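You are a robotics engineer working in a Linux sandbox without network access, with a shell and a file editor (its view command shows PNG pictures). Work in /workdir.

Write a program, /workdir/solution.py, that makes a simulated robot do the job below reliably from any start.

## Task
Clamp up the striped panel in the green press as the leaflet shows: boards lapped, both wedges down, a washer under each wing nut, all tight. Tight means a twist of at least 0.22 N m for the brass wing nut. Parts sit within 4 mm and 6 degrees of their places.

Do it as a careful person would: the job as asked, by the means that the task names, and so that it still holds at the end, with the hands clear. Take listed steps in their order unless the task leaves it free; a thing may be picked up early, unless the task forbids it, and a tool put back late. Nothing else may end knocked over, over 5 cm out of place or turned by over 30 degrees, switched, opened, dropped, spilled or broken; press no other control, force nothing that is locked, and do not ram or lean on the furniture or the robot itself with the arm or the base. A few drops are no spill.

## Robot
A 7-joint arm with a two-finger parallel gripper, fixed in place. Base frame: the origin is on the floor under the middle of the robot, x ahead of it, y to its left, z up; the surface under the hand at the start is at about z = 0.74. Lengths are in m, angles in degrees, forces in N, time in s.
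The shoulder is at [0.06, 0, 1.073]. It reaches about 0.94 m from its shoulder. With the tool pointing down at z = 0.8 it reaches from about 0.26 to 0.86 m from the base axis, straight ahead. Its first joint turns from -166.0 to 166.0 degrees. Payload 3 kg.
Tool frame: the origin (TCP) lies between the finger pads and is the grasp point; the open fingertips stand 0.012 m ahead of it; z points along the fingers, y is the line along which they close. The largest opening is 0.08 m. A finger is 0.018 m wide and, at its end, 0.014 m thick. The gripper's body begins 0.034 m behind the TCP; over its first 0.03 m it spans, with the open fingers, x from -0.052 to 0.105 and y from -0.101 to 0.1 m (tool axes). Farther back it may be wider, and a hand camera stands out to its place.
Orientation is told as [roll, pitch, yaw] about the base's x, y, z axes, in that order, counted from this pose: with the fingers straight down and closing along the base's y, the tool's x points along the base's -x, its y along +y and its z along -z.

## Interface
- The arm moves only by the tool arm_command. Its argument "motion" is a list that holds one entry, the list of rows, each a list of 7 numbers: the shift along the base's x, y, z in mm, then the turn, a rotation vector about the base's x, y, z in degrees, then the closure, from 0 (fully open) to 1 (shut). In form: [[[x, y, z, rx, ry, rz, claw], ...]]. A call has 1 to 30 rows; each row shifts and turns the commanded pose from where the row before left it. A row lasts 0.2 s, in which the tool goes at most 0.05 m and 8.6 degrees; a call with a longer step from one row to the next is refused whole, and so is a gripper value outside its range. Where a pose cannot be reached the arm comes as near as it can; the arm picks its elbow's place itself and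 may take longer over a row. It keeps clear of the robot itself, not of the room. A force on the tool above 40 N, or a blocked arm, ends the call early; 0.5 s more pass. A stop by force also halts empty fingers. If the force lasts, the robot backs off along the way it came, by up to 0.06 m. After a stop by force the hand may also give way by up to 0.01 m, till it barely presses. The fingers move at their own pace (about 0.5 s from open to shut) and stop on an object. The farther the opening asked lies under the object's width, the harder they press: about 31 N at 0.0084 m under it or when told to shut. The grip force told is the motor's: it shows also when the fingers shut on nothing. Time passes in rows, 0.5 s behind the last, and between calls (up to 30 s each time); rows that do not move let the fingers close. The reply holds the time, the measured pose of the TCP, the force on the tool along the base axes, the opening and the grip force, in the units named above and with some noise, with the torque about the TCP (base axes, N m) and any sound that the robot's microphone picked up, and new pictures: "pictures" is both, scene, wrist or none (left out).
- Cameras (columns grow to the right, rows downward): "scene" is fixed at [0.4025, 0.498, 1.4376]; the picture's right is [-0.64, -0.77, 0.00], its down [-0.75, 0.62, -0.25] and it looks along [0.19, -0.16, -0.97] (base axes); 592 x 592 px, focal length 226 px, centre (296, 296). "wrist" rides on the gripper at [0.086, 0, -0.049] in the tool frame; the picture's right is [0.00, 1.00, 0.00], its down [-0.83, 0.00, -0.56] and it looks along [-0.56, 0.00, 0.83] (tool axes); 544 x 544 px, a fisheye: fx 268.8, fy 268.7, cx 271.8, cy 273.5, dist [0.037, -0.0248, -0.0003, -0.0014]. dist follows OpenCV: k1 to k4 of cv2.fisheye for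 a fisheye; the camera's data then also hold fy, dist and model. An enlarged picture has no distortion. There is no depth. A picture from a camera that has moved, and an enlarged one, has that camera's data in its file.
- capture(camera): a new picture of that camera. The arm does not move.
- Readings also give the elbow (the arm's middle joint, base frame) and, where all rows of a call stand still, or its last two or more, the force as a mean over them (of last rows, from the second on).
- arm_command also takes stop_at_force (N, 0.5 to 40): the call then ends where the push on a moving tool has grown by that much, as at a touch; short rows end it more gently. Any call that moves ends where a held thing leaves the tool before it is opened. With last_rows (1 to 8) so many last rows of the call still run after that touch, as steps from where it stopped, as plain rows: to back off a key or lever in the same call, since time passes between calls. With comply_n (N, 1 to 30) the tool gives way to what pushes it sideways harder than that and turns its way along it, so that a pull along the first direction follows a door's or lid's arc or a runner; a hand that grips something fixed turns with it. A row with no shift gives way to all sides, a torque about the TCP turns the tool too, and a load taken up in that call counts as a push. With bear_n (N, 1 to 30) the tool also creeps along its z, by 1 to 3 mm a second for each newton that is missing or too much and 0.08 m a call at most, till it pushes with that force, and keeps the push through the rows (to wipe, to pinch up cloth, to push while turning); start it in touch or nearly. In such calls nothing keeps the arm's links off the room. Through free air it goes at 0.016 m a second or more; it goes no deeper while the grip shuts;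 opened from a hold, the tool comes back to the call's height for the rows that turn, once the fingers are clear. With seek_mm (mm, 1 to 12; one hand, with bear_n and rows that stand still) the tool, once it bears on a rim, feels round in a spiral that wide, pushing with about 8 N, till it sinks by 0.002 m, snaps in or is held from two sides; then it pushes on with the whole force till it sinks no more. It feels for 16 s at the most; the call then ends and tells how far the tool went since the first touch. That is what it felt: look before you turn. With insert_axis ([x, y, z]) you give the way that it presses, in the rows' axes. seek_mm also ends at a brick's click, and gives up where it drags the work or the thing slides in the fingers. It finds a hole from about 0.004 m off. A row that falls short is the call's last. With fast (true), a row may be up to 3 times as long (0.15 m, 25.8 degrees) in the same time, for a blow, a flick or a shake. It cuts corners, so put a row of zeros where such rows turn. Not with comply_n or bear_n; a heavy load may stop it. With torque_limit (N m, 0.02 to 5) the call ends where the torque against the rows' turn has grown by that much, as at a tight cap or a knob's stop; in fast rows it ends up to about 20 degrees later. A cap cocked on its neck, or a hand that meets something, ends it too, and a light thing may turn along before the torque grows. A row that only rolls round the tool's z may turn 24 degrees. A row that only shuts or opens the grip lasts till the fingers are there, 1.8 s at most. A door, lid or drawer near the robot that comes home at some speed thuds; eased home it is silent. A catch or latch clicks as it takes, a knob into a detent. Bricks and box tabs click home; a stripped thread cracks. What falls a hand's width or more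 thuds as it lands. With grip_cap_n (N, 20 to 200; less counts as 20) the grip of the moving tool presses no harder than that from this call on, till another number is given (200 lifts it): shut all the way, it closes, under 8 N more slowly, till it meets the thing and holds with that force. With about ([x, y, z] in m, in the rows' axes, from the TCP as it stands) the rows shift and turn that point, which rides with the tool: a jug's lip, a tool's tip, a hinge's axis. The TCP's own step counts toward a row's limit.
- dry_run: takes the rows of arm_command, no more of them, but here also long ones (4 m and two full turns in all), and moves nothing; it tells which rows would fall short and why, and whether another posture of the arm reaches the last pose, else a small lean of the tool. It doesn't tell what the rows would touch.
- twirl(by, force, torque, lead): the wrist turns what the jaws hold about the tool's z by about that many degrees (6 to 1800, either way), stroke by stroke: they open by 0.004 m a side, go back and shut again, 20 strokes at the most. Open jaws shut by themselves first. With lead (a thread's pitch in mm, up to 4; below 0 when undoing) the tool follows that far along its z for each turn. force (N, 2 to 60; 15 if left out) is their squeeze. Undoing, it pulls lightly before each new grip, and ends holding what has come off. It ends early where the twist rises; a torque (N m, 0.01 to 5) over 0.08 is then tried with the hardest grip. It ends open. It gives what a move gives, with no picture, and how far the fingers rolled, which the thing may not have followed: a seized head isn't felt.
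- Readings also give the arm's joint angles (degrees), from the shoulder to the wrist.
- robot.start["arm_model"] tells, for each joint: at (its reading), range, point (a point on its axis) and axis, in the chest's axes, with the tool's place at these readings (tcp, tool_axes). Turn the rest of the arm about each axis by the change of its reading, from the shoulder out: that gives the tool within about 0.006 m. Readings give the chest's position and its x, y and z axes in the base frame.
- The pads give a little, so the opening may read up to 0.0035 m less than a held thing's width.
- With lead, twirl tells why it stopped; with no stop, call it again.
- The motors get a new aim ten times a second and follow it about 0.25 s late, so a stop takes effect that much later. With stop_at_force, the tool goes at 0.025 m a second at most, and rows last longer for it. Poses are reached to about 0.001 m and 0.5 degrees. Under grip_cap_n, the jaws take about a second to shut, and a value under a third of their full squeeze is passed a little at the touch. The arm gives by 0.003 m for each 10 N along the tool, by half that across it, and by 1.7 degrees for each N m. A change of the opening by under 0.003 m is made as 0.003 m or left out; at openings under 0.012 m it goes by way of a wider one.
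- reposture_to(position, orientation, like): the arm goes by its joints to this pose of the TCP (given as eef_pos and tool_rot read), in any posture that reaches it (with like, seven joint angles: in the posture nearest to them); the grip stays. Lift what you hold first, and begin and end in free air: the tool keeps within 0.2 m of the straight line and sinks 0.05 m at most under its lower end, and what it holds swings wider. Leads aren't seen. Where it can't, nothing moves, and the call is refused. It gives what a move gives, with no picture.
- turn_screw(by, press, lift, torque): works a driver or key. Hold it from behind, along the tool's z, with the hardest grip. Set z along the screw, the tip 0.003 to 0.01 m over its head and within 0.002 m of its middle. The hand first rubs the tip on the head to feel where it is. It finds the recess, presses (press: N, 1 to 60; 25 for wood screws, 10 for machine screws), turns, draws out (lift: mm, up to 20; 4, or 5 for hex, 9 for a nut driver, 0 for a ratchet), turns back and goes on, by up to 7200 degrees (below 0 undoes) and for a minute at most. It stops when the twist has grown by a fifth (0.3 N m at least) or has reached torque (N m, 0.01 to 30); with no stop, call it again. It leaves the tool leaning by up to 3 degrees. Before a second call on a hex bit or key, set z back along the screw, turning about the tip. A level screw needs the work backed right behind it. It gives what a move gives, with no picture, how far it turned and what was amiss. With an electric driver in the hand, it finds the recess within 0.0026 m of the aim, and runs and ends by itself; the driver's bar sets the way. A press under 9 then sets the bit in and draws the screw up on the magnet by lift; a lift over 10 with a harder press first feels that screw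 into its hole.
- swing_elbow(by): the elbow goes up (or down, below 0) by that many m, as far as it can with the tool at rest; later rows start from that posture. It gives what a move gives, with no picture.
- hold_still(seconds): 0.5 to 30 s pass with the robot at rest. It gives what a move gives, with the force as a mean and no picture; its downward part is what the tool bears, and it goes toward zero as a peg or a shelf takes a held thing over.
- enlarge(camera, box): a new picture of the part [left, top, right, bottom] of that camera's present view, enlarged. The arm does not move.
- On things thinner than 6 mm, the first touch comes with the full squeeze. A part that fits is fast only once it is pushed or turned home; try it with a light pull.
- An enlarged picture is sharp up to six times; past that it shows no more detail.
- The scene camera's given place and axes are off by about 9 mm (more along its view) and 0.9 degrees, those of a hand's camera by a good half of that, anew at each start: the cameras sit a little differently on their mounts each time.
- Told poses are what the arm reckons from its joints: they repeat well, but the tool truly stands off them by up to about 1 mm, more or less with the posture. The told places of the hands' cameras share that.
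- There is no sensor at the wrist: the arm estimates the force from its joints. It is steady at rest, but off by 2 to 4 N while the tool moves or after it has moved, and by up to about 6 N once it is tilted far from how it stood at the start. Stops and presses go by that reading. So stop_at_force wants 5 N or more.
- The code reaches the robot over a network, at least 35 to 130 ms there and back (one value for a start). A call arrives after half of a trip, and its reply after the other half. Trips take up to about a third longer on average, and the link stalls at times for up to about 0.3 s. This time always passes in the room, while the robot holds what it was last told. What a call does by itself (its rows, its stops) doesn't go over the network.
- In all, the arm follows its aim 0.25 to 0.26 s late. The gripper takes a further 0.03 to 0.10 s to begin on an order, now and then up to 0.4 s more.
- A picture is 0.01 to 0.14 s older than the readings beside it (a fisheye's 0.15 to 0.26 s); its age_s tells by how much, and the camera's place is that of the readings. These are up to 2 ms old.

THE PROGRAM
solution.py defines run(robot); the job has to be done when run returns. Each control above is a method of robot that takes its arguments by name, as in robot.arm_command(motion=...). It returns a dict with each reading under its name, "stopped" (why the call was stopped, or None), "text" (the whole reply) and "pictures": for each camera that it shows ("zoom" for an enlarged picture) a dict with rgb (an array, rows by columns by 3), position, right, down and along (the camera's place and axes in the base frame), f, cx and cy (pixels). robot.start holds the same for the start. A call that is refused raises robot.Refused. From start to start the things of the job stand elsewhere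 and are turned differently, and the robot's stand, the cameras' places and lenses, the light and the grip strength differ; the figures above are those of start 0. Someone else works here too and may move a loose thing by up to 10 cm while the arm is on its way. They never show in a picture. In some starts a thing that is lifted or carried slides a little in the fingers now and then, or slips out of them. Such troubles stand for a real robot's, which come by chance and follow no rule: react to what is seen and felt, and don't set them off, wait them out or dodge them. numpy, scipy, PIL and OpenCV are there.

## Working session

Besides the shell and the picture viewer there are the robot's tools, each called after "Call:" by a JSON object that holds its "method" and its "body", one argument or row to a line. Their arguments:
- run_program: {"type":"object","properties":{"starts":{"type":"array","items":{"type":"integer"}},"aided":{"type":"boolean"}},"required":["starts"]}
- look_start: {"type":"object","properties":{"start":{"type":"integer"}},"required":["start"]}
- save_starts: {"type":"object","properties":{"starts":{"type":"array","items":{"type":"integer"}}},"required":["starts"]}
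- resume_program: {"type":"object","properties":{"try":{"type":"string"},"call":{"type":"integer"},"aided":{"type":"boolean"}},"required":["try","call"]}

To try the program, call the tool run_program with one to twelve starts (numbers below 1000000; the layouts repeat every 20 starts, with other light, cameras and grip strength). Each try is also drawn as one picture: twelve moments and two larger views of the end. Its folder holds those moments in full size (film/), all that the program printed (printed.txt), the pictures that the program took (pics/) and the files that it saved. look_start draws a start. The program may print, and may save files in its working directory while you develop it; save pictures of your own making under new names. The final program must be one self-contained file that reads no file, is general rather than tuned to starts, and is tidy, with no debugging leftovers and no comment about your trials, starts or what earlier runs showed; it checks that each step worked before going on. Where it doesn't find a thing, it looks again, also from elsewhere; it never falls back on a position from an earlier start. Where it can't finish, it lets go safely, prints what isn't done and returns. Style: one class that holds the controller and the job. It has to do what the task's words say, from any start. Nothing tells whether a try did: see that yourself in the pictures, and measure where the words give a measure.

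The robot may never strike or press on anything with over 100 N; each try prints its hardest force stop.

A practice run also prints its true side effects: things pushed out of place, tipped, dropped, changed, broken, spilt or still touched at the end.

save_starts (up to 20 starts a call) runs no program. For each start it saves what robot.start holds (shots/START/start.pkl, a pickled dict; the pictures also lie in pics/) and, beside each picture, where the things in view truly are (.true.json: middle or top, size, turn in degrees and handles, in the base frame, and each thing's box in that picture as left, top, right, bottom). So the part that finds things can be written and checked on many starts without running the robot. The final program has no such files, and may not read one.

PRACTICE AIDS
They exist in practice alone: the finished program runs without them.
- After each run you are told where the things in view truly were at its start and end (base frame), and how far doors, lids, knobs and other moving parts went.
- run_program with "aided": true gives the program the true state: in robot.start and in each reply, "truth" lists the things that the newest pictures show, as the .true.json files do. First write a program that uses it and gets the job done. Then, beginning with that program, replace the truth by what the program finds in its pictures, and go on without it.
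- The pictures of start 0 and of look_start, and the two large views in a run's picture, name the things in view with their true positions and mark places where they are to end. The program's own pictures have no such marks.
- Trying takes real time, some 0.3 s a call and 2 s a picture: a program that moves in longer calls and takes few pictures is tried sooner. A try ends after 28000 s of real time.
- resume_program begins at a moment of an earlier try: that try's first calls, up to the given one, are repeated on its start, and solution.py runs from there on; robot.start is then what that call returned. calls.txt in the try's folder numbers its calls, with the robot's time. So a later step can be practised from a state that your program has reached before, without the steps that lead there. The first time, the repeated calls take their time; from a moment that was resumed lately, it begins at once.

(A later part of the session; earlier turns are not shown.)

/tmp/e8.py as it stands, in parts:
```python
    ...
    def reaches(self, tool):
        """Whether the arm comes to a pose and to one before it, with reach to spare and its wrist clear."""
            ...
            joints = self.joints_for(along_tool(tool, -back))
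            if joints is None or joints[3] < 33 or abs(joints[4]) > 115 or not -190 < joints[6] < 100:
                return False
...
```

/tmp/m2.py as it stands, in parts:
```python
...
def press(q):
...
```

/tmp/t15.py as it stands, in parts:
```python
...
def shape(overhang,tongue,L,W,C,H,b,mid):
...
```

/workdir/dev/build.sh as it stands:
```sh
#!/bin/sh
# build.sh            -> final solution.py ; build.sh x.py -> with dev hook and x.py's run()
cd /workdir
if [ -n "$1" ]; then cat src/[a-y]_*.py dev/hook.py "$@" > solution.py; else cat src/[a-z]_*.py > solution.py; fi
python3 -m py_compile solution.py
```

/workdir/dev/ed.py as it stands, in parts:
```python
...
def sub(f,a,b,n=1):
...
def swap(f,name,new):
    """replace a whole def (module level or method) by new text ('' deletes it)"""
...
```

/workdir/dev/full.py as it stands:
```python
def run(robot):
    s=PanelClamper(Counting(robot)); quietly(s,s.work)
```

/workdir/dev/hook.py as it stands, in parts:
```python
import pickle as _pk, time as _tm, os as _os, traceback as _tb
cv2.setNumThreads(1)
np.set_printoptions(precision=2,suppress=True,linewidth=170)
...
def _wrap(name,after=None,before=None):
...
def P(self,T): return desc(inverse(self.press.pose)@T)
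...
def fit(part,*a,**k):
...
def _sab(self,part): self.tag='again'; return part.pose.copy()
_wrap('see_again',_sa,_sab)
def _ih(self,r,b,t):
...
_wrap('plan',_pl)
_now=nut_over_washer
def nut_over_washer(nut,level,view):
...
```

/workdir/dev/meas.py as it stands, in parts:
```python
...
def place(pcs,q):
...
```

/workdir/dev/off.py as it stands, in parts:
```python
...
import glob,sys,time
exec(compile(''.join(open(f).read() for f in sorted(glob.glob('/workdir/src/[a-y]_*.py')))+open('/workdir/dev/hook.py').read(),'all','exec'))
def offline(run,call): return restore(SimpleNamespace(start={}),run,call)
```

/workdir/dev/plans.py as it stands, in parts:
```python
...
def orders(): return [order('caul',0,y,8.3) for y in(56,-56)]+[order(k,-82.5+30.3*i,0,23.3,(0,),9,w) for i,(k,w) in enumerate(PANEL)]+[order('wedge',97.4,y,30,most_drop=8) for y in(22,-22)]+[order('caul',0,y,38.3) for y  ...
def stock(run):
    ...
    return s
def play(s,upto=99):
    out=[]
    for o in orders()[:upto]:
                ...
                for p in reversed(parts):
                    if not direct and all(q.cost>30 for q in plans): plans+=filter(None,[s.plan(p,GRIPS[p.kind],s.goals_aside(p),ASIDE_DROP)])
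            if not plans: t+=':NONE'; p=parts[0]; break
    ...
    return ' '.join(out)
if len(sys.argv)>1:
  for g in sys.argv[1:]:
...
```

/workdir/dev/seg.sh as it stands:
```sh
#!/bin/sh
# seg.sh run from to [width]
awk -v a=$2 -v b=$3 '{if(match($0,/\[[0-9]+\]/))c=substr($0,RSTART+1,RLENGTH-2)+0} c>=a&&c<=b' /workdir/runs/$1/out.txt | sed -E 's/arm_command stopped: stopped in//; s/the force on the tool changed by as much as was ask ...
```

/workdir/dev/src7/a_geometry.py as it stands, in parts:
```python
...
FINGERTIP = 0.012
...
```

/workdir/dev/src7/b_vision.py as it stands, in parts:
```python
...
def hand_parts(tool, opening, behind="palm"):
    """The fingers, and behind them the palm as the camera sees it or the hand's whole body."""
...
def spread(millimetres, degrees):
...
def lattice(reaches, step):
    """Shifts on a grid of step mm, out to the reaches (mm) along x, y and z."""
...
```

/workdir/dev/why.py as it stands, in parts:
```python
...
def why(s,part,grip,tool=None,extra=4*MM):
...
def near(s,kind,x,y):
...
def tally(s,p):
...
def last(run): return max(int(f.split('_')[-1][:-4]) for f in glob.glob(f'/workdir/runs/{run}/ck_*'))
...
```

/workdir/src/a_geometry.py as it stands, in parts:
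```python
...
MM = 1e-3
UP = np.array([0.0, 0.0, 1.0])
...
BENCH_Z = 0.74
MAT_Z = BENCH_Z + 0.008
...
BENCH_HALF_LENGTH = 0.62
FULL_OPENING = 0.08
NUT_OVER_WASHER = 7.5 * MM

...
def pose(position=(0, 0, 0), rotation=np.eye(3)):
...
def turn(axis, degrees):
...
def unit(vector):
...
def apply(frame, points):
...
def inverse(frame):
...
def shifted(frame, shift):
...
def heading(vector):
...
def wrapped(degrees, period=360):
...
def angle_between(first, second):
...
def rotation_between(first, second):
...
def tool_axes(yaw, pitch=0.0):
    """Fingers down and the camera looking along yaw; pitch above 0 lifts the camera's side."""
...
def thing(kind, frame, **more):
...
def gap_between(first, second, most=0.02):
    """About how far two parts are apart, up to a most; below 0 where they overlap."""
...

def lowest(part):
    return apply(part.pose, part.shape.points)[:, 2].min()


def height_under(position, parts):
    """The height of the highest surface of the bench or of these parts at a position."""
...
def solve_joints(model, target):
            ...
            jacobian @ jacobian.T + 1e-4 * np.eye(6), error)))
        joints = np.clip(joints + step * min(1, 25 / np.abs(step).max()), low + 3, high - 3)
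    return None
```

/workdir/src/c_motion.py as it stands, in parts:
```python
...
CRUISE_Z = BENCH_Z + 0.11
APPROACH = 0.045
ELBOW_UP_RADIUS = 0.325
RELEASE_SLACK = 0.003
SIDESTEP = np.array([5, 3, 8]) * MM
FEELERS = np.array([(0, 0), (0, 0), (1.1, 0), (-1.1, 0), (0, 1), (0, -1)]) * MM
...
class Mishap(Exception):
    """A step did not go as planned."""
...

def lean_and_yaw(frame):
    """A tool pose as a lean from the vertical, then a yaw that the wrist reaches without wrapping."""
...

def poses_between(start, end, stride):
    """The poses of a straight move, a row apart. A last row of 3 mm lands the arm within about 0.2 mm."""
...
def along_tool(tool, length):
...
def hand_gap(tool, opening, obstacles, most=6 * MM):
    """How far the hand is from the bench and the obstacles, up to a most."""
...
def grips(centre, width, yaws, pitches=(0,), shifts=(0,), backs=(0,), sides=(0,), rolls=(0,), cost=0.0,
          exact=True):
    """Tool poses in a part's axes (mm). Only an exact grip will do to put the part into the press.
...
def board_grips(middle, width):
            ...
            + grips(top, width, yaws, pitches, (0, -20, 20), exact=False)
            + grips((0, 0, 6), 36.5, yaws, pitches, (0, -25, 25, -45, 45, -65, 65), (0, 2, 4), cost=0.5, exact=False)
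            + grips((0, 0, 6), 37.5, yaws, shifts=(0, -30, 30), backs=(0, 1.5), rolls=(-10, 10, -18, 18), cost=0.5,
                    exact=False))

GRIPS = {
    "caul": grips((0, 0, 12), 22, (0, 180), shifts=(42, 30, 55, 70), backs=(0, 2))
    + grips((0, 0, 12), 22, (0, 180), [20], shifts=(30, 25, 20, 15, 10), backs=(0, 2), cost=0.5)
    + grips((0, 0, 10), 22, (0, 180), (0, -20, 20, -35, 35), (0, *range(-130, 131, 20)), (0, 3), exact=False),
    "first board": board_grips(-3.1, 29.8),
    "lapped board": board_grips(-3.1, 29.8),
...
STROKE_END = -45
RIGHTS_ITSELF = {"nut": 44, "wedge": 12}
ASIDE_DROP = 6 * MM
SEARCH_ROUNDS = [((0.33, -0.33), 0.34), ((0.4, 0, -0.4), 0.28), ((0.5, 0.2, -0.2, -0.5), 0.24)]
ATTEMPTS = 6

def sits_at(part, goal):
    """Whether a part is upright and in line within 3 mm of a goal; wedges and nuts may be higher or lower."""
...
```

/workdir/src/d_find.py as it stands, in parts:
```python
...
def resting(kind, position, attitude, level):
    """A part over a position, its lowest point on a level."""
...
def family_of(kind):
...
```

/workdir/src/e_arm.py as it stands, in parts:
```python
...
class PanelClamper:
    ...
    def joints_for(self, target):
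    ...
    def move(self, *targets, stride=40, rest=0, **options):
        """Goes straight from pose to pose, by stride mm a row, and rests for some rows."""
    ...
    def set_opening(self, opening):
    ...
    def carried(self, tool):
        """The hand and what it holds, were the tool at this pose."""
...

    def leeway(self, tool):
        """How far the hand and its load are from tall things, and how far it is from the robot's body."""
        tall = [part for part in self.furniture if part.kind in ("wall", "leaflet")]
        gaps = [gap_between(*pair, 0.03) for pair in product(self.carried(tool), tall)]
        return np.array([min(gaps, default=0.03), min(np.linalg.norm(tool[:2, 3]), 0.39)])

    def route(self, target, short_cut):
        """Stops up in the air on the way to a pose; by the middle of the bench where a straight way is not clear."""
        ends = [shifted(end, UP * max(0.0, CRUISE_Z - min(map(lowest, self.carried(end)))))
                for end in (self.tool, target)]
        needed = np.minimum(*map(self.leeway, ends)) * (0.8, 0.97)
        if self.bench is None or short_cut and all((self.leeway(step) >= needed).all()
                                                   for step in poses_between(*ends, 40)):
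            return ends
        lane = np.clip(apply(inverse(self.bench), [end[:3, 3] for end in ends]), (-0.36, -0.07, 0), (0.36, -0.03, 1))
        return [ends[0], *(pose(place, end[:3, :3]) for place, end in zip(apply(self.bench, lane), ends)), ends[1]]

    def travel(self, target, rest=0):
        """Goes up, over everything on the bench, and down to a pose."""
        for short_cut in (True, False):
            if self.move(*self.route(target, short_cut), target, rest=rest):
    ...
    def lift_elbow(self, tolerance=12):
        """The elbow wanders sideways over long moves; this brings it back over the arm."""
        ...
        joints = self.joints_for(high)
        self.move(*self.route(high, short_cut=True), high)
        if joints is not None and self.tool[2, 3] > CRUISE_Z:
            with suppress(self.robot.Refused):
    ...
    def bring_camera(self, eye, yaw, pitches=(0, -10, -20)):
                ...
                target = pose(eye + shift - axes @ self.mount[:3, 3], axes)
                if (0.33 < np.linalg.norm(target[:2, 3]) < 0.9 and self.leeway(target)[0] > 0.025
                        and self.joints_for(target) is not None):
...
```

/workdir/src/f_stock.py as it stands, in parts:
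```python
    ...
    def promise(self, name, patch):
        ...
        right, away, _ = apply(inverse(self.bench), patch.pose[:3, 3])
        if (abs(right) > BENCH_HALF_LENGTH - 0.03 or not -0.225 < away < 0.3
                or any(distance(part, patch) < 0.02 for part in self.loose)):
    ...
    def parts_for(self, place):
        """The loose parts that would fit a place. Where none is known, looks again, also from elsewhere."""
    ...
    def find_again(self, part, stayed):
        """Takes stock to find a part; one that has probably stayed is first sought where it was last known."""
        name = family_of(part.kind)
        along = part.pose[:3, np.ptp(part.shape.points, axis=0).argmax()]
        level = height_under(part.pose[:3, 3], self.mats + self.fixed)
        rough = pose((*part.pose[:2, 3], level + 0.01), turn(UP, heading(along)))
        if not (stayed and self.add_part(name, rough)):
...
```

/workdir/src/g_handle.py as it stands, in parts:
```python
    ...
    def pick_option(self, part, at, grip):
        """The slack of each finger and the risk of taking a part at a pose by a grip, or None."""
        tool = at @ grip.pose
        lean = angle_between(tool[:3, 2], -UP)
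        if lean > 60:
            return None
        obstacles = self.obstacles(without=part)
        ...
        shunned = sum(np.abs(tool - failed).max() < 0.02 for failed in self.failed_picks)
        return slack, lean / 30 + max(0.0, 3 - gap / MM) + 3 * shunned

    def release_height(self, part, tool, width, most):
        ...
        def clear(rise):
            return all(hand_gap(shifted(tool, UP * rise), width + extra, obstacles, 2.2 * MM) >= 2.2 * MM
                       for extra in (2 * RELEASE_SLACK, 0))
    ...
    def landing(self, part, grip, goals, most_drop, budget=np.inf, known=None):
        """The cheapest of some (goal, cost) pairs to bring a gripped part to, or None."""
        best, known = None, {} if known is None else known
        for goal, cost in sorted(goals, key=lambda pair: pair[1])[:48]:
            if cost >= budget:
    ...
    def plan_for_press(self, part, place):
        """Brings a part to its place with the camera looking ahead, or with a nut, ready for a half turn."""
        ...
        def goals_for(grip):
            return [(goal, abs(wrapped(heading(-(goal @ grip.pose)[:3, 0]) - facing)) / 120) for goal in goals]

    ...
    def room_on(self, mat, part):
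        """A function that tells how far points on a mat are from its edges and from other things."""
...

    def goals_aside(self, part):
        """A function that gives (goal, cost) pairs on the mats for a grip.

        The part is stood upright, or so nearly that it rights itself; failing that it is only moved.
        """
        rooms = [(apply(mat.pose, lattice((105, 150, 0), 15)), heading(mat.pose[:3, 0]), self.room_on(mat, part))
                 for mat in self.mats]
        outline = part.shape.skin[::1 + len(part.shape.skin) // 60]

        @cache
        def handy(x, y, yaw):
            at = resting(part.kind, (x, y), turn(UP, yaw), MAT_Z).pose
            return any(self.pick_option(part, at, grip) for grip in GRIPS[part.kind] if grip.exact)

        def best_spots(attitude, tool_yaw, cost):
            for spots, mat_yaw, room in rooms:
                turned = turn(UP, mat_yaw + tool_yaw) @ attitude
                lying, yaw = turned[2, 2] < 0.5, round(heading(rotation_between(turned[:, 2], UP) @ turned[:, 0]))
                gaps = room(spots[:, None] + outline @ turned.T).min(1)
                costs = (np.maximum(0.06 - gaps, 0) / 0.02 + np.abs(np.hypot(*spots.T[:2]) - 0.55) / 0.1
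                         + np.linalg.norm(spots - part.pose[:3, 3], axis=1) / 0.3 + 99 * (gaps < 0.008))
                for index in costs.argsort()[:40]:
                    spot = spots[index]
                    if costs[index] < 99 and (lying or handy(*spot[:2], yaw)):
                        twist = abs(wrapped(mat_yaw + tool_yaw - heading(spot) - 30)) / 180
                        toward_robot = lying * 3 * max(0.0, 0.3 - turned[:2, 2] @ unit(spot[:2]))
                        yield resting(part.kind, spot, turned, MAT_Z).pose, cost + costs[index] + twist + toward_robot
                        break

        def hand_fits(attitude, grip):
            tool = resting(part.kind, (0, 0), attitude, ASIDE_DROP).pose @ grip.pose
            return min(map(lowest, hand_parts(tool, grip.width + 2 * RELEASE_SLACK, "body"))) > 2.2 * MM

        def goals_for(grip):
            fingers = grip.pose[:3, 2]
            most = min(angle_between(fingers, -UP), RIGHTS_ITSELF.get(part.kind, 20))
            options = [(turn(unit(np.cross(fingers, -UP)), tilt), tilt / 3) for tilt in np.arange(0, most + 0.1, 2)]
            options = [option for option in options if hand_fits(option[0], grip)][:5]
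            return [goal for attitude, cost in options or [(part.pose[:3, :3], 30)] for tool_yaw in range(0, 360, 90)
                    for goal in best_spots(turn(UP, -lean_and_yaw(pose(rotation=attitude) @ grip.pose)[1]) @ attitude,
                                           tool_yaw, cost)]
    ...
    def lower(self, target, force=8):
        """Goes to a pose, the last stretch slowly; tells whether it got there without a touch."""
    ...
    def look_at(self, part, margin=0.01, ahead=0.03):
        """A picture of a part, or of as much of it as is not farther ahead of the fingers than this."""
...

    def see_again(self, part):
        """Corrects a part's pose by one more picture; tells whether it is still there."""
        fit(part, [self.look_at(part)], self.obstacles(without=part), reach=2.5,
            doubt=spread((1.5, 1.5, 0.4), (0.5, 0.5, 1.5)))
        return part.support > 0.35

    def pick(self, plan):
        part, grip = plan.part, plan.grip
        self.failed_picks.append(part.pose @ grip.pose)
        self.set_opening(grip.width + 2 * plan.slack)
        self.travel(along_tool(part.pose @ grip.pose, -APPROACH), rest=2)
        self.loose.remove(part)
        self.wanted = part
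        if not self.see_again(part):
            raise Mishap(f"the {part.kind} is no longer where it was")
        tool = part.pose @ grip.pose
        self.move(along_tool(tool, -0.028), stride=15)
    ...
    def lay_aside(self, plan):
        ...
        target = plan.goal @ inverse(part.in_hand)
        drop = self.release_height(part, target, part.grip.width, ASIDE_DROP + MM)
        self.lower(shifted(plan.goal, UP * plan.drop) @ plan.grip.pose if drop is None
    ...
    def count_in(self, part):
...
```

```bash
cd /workdir && sed -i 's/joints\[3\] < 33/joints[3] < 44/' /tmp/e8.py && cat >> /tmp/e8.py <<'EOF'
sub('a','low + 3, high - 3)','low + 2, high - 2)')
swap('e','leeway','''
    def leeway(self, tool):
        """How far the hand and its load are from tall things."""
        tall = [part for part in self.furniture if part.kind in ("wall", "leaflet")]
        return min((gap_between(*pair, 0.03) for pair in product(self.carried(tool), tall)), default=0.03)

    def in_reach(self, tool):
        """A pose in the air, moved as far away from the robot as the arm needs."""
        outward = 0.01 * unit(tool[:3, 3] * (1, 1, 0))
        return next((shifted(tool, outward * step) for step in range(20)
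                     if self.joints_for(shifted(tool, outward * (step - 1))) is not None), tool)
''')
swap('e','route','''
    def route(self, target, short_cut):
        """Stops up in the air on the way to a pose; by the middle of the bench where a straight way is not clear."""
        ends = [self.in_reach(shifted(end, UP * max(0.0, CRUISE_Z - min(map(lowest, self.carried(end))))))
                for end in (self.tool, target)]
        way, needed = poses_between(*ends, 40), 0.8 * min(map(self.leeway, ends))
        if short_cut and all(self.leeway(step) >= needed and self.joints_for(step) is not None for step in way):
            return ends
        lane = [way[0], way[len(way) // 2], way[-1]]
        if self.bench is not None:
            lane = [pose(apply(self.bench, np.clip(apply(inverse(self.bench), stop[:3, 3]), *LANE)), stop[:3, :3])
                    for stop in lane]
        return [ends[0], *map(self.in_reach, lane), ends[1]]
''')
sub('c','APPROACH = 0.045\n','LANE = (-0.36, -0.07, 0), (0.36, -0.03, 1)\nAPPROACH = 0.045\n')
sub('e','''        self.move(*self.route(high, short_cut=True), high)
''','''        if not self.move(*self.route(high, short_cut=True), high) and not self.reading["stopped"]:
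            self.move(high, stride=15)
''')
sub('e','self.leeway(target)[0] > 0.025','self.leeway(target) > 0.025')
sub('g','for goal, cost in sorted(goals, key=lambda pair: pair[1])[:48]:','for goal, cost in islice(goals, 48):')
sub('g','"""The cheapest of some (goal, cost) pairs to bring a gripped part to, or None."""','"""The best of some (goal, cost) pairs, given cheapest first, to bring a gripped part to, or None."""')
sub('g','''            return [(goal, abs(wrapped(heading(-(goal @ grip.pose)[:3, 0]) - facing)) / 120) for goal in goals]''',
'''            return cheapest_first((goal, abs(wrapped(heading(-(goal @ grip.pose)[:3, 0]) - facing)) / 120)
                                  for goal in goals)''')
swap('g','goals_aside','''
    def goals_aside(self, part):
        """A function that gives (goal, cost) pairs on the mats for a grip.

        The part is stood upright where an exact grip can take it; failing that it is only moved to
        where it can be stood upright.
        """
        rooms = [(apply(mat.pose, lattice((105, 150, 0), 15)), heading(mat.pose[:3, 0]), self.room_on(mat, part))
                 for mat in self.mats]
        outline, known = part.shape.skin[::1 + len(part.shape.skin) // 60], {}
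        exact = [grip for grip in GRIPS[part.kind] if grip.exact]
        righting = [grip for grip in GRIPS[part.kind]
                    if lean_of(part.pose @ grip.pose) <= MOST_LEAN and ways_to_stand(part.kind, grip)]

        def spots_for(attitude, cost):
            for (spots, mat_yaw, room), tool_yaw in product(rooms, range(0, 360, 90)):
                turned = turn(UP, mat_yaw + tool_yaw) @ attitude
                gaps = room(spots[:, None] + outline @ turned.T).min(1)
                costs = (np.maximum(0.06 - gaps, 0) / 0.02 + np.abs(np.hypot(*spots.T[:2]) - 0.55) / 0.1
                         + np.linalg.norm(spots - part.pose[:3, 3], axis=1) / 0.3 + np.where(gaps < 0.008, np.inf, 0))
                for _ in range(5):
                    spot = spots[costs.argmin()]
                    twist = abs(wrapped(mat_yaw + tool_yaw - heading(spot) - 30)) / 180
                    if costs.min() < np.inf:
                        yield resting(part.kind, spot, turned, MAT_Z).pose, cost + costs.min() + twist
                    costs[np.linalg.norm(spots - spot, axis=1) < 0.04] = np.inf

        def handy(goal):
            key = tuple(goal.round(3).ravel())
            if key not in known:
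                known[key] = any(self.pick_option(part, settled(part.kind, goal, MAT_Z).pose, grip)
                                 for grip in (exact if goal[2, 2] > UPRIGHT else righting))
            return known[key]

        def goals_for(grip):
            goals = []
            for attitude, cost in ways_to_stand(part.kind, grip) or [(part.pose[:3, :3], ONLY_MOVED)]:
                tool_yaw = lean_and_yaw(pose(rotation=attitude) @ grip.pose)[1]
                goals += spots_for(turn(UP, -tool_yaw) @ attitude, cost)
            return (pair for pair in cheapest_first(goals) if handy(pair[0]))

        return goals_for

    def plan_push(self, part):
        """The shortest push of the shut fingers that brings a part to where it can be taken, or None."""
        obstacles, middle = self.obstacles(without=part), part.pose[:3, 3]
        corners = apply(part.pose, part.shape.points) - middle
        angles = range(0, 360, 90 if part.shape.radius > 0.05 else 45)
        for length, angle in product((0.02, 0.035, 0.05, 0.07), angles):
            way = turn(UP, heading(long_axis(part)) + angle)[:, 0]
            moved = [thing(part.kind, shifted(part.pose, way * length * share)) for share in (0.3, 0.6, 1)]
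            goal = settled(part.kind, moved[-1].pose, height_under(middle + way * length, self.mats + self.fixed))
            if (apply(inverse(self.bench), goal.pose[:3, 3])[1] < BENCH_FRONT + 0.02
                    or any(gap_between(*pair) < -1.5 * MM for pair in product([*moved, goal], obstacles))):
                continue
            for level, (twist, half) in product((BENCH_Z, MAT_Z, lowest(part)), PUSH_SIDES):
                behind = middle + way * ((corners @ way).min() - half - 4 * MM)
                start = pose((*behind[:2], level + FINGERTIP + 2 * MM), tool_axes(heading(way) + twist))
                path = [shifted(start, way * step) for step in np.linspace(0, length + 4 * MM, 4)]
                if (level < middle[2] + corners[:, 2].max() - 3.5 * MM
                        and all(hand_gap(tool, 0, obstacles) > MM and self.reaches(tool) for tool in path)):
                    if any(self.pick_option(part, goal.pose, grip) for grip in GRIPS[part.kind]):
                        return SimpleNamespace(part=part, start=start, end=path[-1], goal=goal.pose)
                    break
        return None
''')
sub('g','''        lean = angle_between(tool[:3, 2], -UP)
        if lean > 60:
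''','''        if lean_of(tool) > MOST_LEAN:
''')
sub('g','return slack, lean / 30 +','return slack, lean_of(tool) / 30 +')
sub('c','''def lean_and_yaw(frame):''','''def lean_of(tool):
    return angle_between(tool[:3, 2], -UP)


def lean_and_yaw(frame):''')
sub('c','''def sits_at(''','''def cheapest_first(pairs):
    return sorted(pairs, key=lambda pair: pair[1])


def ways_to_stand(kind, grip):
    """(attitude, cost) pairs in which a gripped part can be let go over a mat so that it ends upright."""
    most_tilt, most_drop = RIGHTS_ITSELF[family_of(kind)]
    axis, ways = unit(np.cross(grip.pose[:3, 2], -UP)), []
    for tilt in np.arange(0, min(lean_of(grip.pose), most_tilt) + 0.1, 2)[::-1]:
        tool = resting(kind, (0, 0), turn(axis, tilt), most_drop).pose @ grip.pose
        if min(map(lowest, hand_parts(tool, grip.width + 2 * RELEASE_SLACK, "body"))) < HAND_MARGIN:
            break
        ways.append((turn(axis, tilt), tilt / 3))
    return ways[-5:]


def settled(kind, frame, level):
    """A part as it comes to rest on a level: upright if it nearly is, else in the same attitude."""
    righted = rotation_between(frame[:3, 2], UP) if frame[2, 2] > UPRIGHT else np.eye(3)
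    return resting(kind, frame[:3, 3], righted @ frame[:3, :3], level)


def sits_at(''')
sub('c','RIGHTS_ITSELF = {"nut": 44, "wedge": 12}\nASIDE_DROP = 6 * MM\n','''# From which tilt and height a part that is let go still comes to rest upright.
RIGHTS_ITSELF = {"caul": (46, 30 * MM), "board": (20, 6 * MM), "wedge": (12, 6 * MM), "washer": (20, 6 * MM),
                 "nut": (44, 6 * MM)}
UPRIGHT = 0.67
ONLY_MOVED = 30
# The yaws of the shut fingers to a push, and how far they then stand out ahead of the TCP.
PUSH_SIDES = [(90, 14.4 * MM), (-90, 14.4 * MM), (0, 9 * MM), (180, 9 * MM)]
''')
sub('c','RELEASE_SLACK = 0.003\n','MOST_LEAN = 60\nRELEASE_SLACK = 3 * MM\nHAND_MARGIN = 2.2 * MM\n')
sub('g','obstacles, 2.2 * MM) >= 2.2 * MM','obstacles, HAND_MARGIN) >= HAND_MARGIN')
sub('c','''(0, 2, 4), cost=0.5, exact=False)
            + grips((0, 0, 6), 37.5, yaws, shifts=(0, -30, 30), backs=(0, 1.5), rolls=(-10, 10, -18, 18), cost=0.5,
                    exact=False))''','''(0, 2, 4), cost=0.5, exact=False))''')
sub('c','''(0, *range(-130, 131, 20)), (0, 3), exact=False),''','''(0, *range(-130, 131, 20)), (0, 3), exact=False)
    + grips((0, 0, 0), 16, (0, 180), shifts=(0, -40, 40, -80, 80), backs=(15,), rolls=(90, -90), exact=False),''')
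sub('a','FULL_OPENING = 0.08\n','BENCH_FRONT = -0.21\nFULL_OPENING = 0.08\nFINGERTIP = 0.012\n')
sub('a','''def lowest(part):''','''def long_axis(part):
    return part.pose[:3, np.ptp(part.shape.points, axis=0).argmax()]


def lowest(part):''')
sub('f','''        along = part.pose[:3, np.ptp(part.shape.points, axis=0).argmax()]
''','')
sub('f','turn(UP, heading(along)))','turn(UP, heading(long_axis(part))))')
sub('f','not -0.225 < away','not BENCH_FRONT - 0.015 < away')
sub('g','part.grip.width, ASIDE_DROP + MM)','part.grip.width, plan.drop + 4 * MM)')
swap('g','fetch','''
    def push(self, plan):
        """Pushes a part along the bench, and sees how it has come to lie."""
        part = plan.part
        self.set_opening(0)
        self.travel(along_tool(plan.start, -APPROACH), rest=2)
        self.see_again(part)
        if not self.lower(plan.start):
            raise Mishap(f"the fingers did not get behind the {part.kind}")
        self.move(plan.end, stride=4, stop_at_force=12)
        self.move(shifted(self.tool, 3 * MM * unit((plan.start - plan.end)[:3, 3])))
        part.pose, self.wanted = plan.goal, None
        self.find_again(part, stayed=True)

    def make_handy(self, parts):
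        """Lays aside or pushes one of some parts, none of which can be taken as its place needs it."""
        plans = []
        for part in reversed(parts):
            if all(plan.cost > ONLY_MOVED for plan in plans):
                most_drop = RIGHTS_ITSELF[family_of(part.kind)][1]
                plans += filter(None, [self.plan(part, GRIPS[part.kind], self.goals_aside(part), most_drop)])
        plan = min(plans, key=lambda plan: plan.cost, default=None)
        push = None if plan and plan.risk < 3 else next(filter(None, map(self.plan_push, parts)), None)
        if push:
            self.push(push)
        elif plan:
            self.pick(plan)
            self.lay_aside(plan)
        else:
            self.wanted = parts[0]
            self.loose.remove(parts[0])
            raise Mishap(f"there is no way to take the {parts[0].kind}")

    def fetch(self, place):
        """Takes a part for a place; returns the seat that its grip suits."""
        for _ in range(5):
            self.lift_elbow()
            parts = self.parts_for(place)
            if not parts:
                raise Mishap(f"no {place.kind} was found")
            parts = list(filter(self.on_press, parts)) or parts
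            plans = []
            for part in parts:
                if all(plan.risk > 0.8 for plan in plans):
                    plans += filter(None, [self.plan_for_press(part, place)])
            if plans:
                plan = min(plans, key=lambda plan: plan.cost)
                self.pick(plan)
                return inverse(self.press.pose) @ plan.goal
            self.make_handy(parts)
        raise Mishap(f"the {place.kind} does not come to lie as it is needed")
''')
swap('g','see_again','''
    def see_again(self, part):
        """Takes a part off the loose ones, makes sure that it is still there and corrects its pose."""
        self.loose.remove(part)
        self.wanted = part
        fit(part, [self.look_at(part)], self.obstacles(), reach=2.5, doubt=spread((1.5, 1.5, 0.4), (0.5, 0.5, 1.5)))
        if part.support < 0.35:
            raise Mishap(f"the {part.kind} is no longer where it was")
''')
sub('g','''        self.loose.remove(part)
        self.wanted = part
        if not self.see_again(part):
            raise Mishap(f"the {part.kind} is no longer where it was")
        tool''','''        self.see_again(part)
        tool''')
p='/workdir/dev/plans.py'; s=open(p).read(); i=s.index('def play('); j=s.index('if len(sys.argv)')
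s=s[:i]+'''def play(s,upto=99,start=0):
    out=[]; T=['']; last=[None]
    def pick(q): last[0]=q
    def aside(q):
        p=q.part; T[0]+=f'[c{q.cost:.0f} r{q.risk:.1f} l{lean_of(p.pose@q.grip.pose):.0f} t{angle_between(q.goal[:3,2],UP):.0f} d{q.drop*1e3:.0f}]'; p.pose=settled(p.kind,q.goal,MAT_Z).pose; s.loose.remove(p); s.loose.append(p)
    def push(q): T[0]+=f'[push {(s.press.pose[:2,:2].T@(q.goal-q.part.pose)[:2,3]*1e3).round()}]'; q.part.pose=q.goal
    s.pick,s.lay_aside,s.push,s.lift_elbow=pick,aside,push,lambda:0
    s.parts_for=lambda o:[p for p in s.loose if (p.kind,p.walnut)==(o.kind,o.walnut)]
    for o in orders()[start:upto]:
        T[0]=o.kind[0]
        try:
            with contextlib.redirect_stdout(io.StringIO()): s.fetch(o)
        except Mishap as m: out.append(T[0]+':'+str(m)[:14].upper()); continue
        q=last[0]; p=q.part; out.append(T[0]+(f'{q.drop*1e3:.0f}' if q.drop>.0005 else '')+(f'r{q.risk:.1f}' if q.risk>1.5 else ''))
        s.loose.remove(p); p.pose=s.press.pose@shifted(o.seats[0],UP*{'wedge':-.0035,'nut':-.007}.get(o.kind,0)); s.count_in(p)
    return ' '.join(out)
'''+s[j:]; open(p,'w').write(s)
h='/workdir/dev/hook.py'; s=open(h).read()
s=s.replace("_now=nut_over","_wrap('plan_push',lambda s,r,b,t,p: print('  push',p.kind,P(s,p.pose),'none' if r is None else f'to {P(s,r.goal)} from {P(s,r.start)}','cpu %.1f'%t))\n_now=nut_over").replace("cv2.setNumThreads(1)","cv2.setNumThreads(1); import warnings; warnings.filterwarnings('ignore','Gimbal')"); open(h,'w').write(s)
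EOF
python3 /tmp/e8.py && dev/build.sh dev/full.py; (python3 dev/plans.py '032*' '028*2[2349]' > /tmp/p1.txt 2>&1 & python3 dev/plans.py '030*4[579]' '030*5[1578]' > /tmp/p2.txt 2>&1; wait); cat /tmp/p1.txt /tmp/p2.txt
```

```text
21 c16 c16 f[c7 r0.0 l1 t0 d0]3 l7 l7 l7 l7 l7 w w[c42 r0.7 l4 t86 d0][c6 r1.3 l32 t0 d0] c c[c7 r0.1 l2 t0 d0] w2 w2 w2 w2 n n n n[c3 r0.0 l0 t0 d0] 26s
26 c16 c16 f[c6 r0.1 l0 t0 d0]3 l7 l7 l7 l7 l7 w w[c4 r0.4 l13 t0 d0] c c w2 w2 w2 w2 n n n[c3 r0.0 l0 t0 d0] n[c43 r2.1 l14 t124 d1][push [-20.   1.]][push [-20.   1.]][push [-20.   1.]][push [-20.   1.]]:THE NUT DOES N 48s
28 c16 c16 f3 l7 l7 l[c6 r0.5 l15 t0 d0]7 l7 l7 w w c c[c8 r0.5 l1 t0 d0] w2 w2 w2 w2 n n n[c17 r1.1 l10 t20 d6] n[c38 r0.2 l1 t124 d0][c23 r3.0 l34 t34 d4] 34s
30 c16 c16 f[c6 r0.0 l0 t0 d0]3 l7 l7 l[push [-20.  -0.]]7r1.6 l7 l7 w w c c w2 w2 w2 w2 n n n nr2.0 13s
52 c16 c16 f[c7 r0.6 l0 t0 d0]3 l7 l7 l[c9 r1.9 l15 t0 d0]7 l7 l7 w w[c8 r0.5 l15 t0 d3] c c w2 w2 w2 w2 n n n[c4 r0.0 l1 t0 d0] n:THERE IS NO WA 31s
53 c16 c16 f3 l7 l7 l7 l7 l7 w[c7 r1.5 l45 t0 d0] w[c37 r0.5 l15 t90 d0][c5 r0.7 l20 t0 d0] c c[c6 r0.0 l1 t0 d0] w2 w2 w2 w2 n n[c2 r0.0 l0 t0 d0] n[c39 r0.6 l1 t124 d0][c26 r2.5 l25 t42 d6] n[c39 r0.7 l1 t124 d0][push [-20.  -1.]][push [-20.  -1.]][push [-13. -15.]][c38 r0.9 l1 t124 d0]:THE NUT DOES N 73s
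56 c16 c16 f3 l7 l7 l[c10 r0.8 l25 t2 d0]7 l7 l7 w w[c8 r1.7 l50 t0 d0] c c[c8 r0.0 l0 t0 d0] w2 w2 w2 w2 n n n[c3 r0.0 l0 t0 d0] n[c39 r0.2 l1 t124 d0][c26 r2.8 l28 t40 d4] 36s
22 c16 c16 f[c6 r0.5 l0 t0 d0]3 l7 l7 l:NO LAPPED BOAR l l7 w w c c w2 w2 w2 w2 n n n[c4 r0.6 l19 t0 d0] n[c2 r0.0 l0 t0 d0] 16s
23 c16 c16 f[c12 r1.8 l15 t6 d3]3 l7 l7 l7 l7 l7 w w c c w2 w2 w2 w2r1.5 n n n n[c3 r0.4 l9 t0 d0] 22s
24 c16 c16 f3 l7 l7 l7 l7 l7 w w c c[c9 r0.7 l20 t0 d0] w2 w2 w2 w2 n n n n[c3 r0.0 l0 t0 d0] 19s
29 c16 c16 f[c7 r0.5 l0 t0 d0]3 l7 l7 l[c6 r0.5 l15 t0 d0]7 l7 l7 w w c c[c6 r0.0 l0 t0 d0] w2 w2 w2 w2 n n n n[c2 r0.0 l0 t0 d0] 23s
45 c16 c16 f3 l7 l7 l[c7 r1.3 l15 t0 d0]7 l:THERE IS NO WA l3 w:NO WEDGE WAS F w:NO WEDGE WAS F c c w2 w2 w2 w2 n n n[c3 r0.1 l3 t0 d0] n[c3 r0.0 l0 t0 d0] 18s
47 c16 c16 f[c7 r0.5 l1 t0 d0]3 l7 l7 l7 l7 l7 w w[c5 r1.5 l4 t0 d0] c c[c8 r0.0 l1 t0 d0] w2 w2 w2 w2 n n n n[c3 r0.0 l0 t0 d0] 24s
49 c16 c16 f[c7 r0.0 l0 t0 d0]3 l7 l7 l[c7 r0.5 l15 t0 d0]7 l7 l7 w w c c[c6 r0.0 l1 t0 d0] w2 w2 w2 w2 n n n n[c2 r0.0 l0 t0 d0] 22s
51 c16 c16 f3 l7 l7 l[c8 r0.4 l1 t0 d0]7 l7 l7 w w:NO WEDGE WAS F c c[c7 r0.0 l0 t0 d0] w2 w2 w2 w2 n n n[c3 r0.0 l1 t0 d0] n[c3 r0.0 l0 t0 d0] 24s
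55 c16 c16 f3 l7 l7 l7 l7 l7 w w[c38 r0.8 l24 t86 d0][c6 r1.1 l32 t0 d0] c cr1.8 w2 w2 w2 w2 n n n n[c3 r0.0 l0 t0 d0] 18s
57 c16 c16 f3 l7 l7 l[c6 r0.3 l10 t0 d0]7 l7 l7 w w[c5 r0.5 l12 t0 d4] c c[c8 r0.7 l20 t0 d0] w2 w2 w2 w2 n n nr1.9 n[c3 r0.0 l0 t0 d0] 24s
58 c16 c16 f3 l7 l7 l7 l7 l7 w w c c[c7 r0.5 l0 t0 d0] w2 w2 w2 w2 n n n n[c2 r0.0 l0 t0 d0] 12s
```

```bash
cd /workdir && cat > /tmp/e9.py <<'EOF'
exec(open('/workdir/dev/ed.py').read())
sub('g','plan and plan.risk < 3 else','plan and plan.risk < SHUNNED else')
sub('g','+ 3 * shunned','+ SHUNNED * shunned')
sub('c','ONLY_MOVED = 30\n','ONLY_MOVED, SHUNNED = 30, 5\n')
EOF
python3 /tmp/e9.py; cat > /tmp/t3.py <<'EOF'
import sys; sys.argv=sys.argv[:1]
exec(open('/workdir/dev/plans.py').read())
s=stock('032_start52'); print(play(s,19)); p=near(s,'nut',476,130); tally(s,p)
for q in s.loose+s.furniture: print(q.kind,P(s,q.pose))
gf=s.goals_aside(p); oks=[g for g in GRIPS['nut'] if s.pick_option(p,p.pose,g)]; print(len(oks))
for g in oks[:1]:
    L=list(gf(g)); print(len(L),[(P(s,a),why(s,p,g,shifted(a@g.pose,UP*.005))) for a,c in L[:10]])
s=stock('030_start45'); print(play(s,6)); 
for q in s.loose+s.mats:
    if 'board' in q.kind or q.kind=='mat': print(q.kind,P(s,q.pose),lowest(q),[gap_between(q,m) for m in s.mats])
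EOF
python3 /tmp/t3.py
```

```text
c16 c16 f[c7 r0.6 l0 t0 d0]3 l7 l7 l[c9 r1.9 l15 t0 d0]7 l7 l7 w w[c8 r0.5 l15 t0 d3] c c w2 w2 w2 w2 n n n[c4 r0.0 l1 t0 d0]
nut [476.86 130.31  -7.66] [124.    0.7  69.5] r 0.795
  exact {'lean': 12}
  other {'lean': 1792, 'finger/bench': 512, 'body/bench': 14, 'body/wall': 12, 'reach': 25, 'reach2': 36, 'body/mat': 1}
nut [476.86 130.31  -7.66] [124.    0.7  69.5]
wall [620.03  -0.   -18.43] [-0.  -0.1  0. ]
wall [-619.97   -0.    -20.21] [  0.    0.1 180. ]
leaflet [ 10.39 216.65 -18.8 ] [-0.1  0.3 83.1]
mat [323.02  -9.   -10.86] [-0.  -0.1  0. ]
mat [-324.98  -11.    -11.79] [-0.  -0.1  0. ]
washer bars [421.25  10.79  -2.72] [-0.1 -0.  56.9]
washer bars [421.29  50.21  -2.72] [-0.1 -0.  56.9]
washer bars [421.14  89.53  -2.72] [-0.1 -0.  56.9]
washer bars [421.11 129.3   -2.72] [-0.1 -0.  56.9]
0
c16 c16 f3 l7 l7 l[c7 r1.3 l15 t0 d0]7
last board [-343.21  -74.14   -4.46] [ 0.2  0.3 83.2] 0.7476830666072717 [0.02, np.float64(-0.00031693339272834565)]
lapped board [-337.   -191.61   -9.02] [  0.  -22.1  94.4] 0.7400438109636743 [0.02, np.float64(-0.0011115158293032736)]
mat [330.35 -14.96 -11.07] [ 0.  -0.   2.5] 0.74 [np.float64(0.0), 0.02]
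mat [-340.51  -16.02  -11.41] [ 0. -0.  6.] 0.74 [0.02, np.float64(-6.938893903907228e-17)]
```

```bash
cd /workdir && grep -n "\-22\.\|22\.[0-9] " runs/030_start45/out.txt | grep "board[0-9]" | cut -c1-120 | head -3; dev/seg.sh 030_start45 315 345 170 | head -12; T=$(grep "\-337\. " runs/030_start45/out.txt | head -1 | awk '{print $2}'); python3 dev/show.py 030_start45 3 $T; cp /tmp/a.png /tmp/b.png; python3 dev/show.py 032_start30 3 again '#213'; python3 -c "
import cv2,numpy as np
a,b=cv2.imread('/tmp/a.png'),cv2.imread('/tmp/b.png'); cv2.imwrite('/tmp/a.png',np.vstack([b[:544],a[:544]]))"
```

```text
13:[103] board10 lapped board W [-337.   -191.61   -9.02] [  0.  -22.1  94.4] sup 0.71  cpu 3.1 
97:[375] board24 lapped board W [-336.88 -190.91   -9.  ] [ -0.  -22.   94.4] sup 0.69  cpu 3.5 
102:[386] board25 lapped board W [-336.84 -190.83   -8.93] [ -0.  -22.1  94.3] sup 0.69  cpu 3.5 
[318] board22 lapped board [-344.48 27.68 -3.85] [0.4 0.2 96.2] sup 0.62 
 plan lapped board [-344.48 27.68 -3.85] [0.4 0.2 96.2] grip [-3.1 -8. 14.2] [180. 0. -90.] slack 5.0 drop 7.0 risk 0.8 cost 2.2 to [9.17 0. 23.3 ] [0. 0. 0.]
 [321] again [0.24 0.58 -0.04] rot 0.3 sup 0.72
 [326] row 4: the held thing left the tool; the commanded pose is [0.5179, 0.5535, 0.8693] [0.3, -0.1, -0.6] [-0.13, -0.03, 0.06] 0.0
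A try with the lapped board failed: the arm was stopped on its way: stopped in row 4: the held thing left the tool; the commanded pose is now the measured one.
 press moved [-0.44 -0.25] sup 0.86
[337] board23 lapped board [-343.05 26.11 -4.24] [0.2 0.3 97.1] sup 0.64 
 plan lapped board [-343.05 26.11 -4.24] [0.2 0.3 97.1] grip [-3.1 -8. 14.2] [180. 0. -90.] slack 5.0 drop 7.0 risk 0.8 cost 2.2 to [9.17 0. 23.3 ] [0. 0. 0.]
 [340] again [0.1 0.44 0.09] rot 0.3 sup 0.73
 press moved [0.33 0.28] sup 0.86
 press moved [-0.21 0.19] sup 0.77
```

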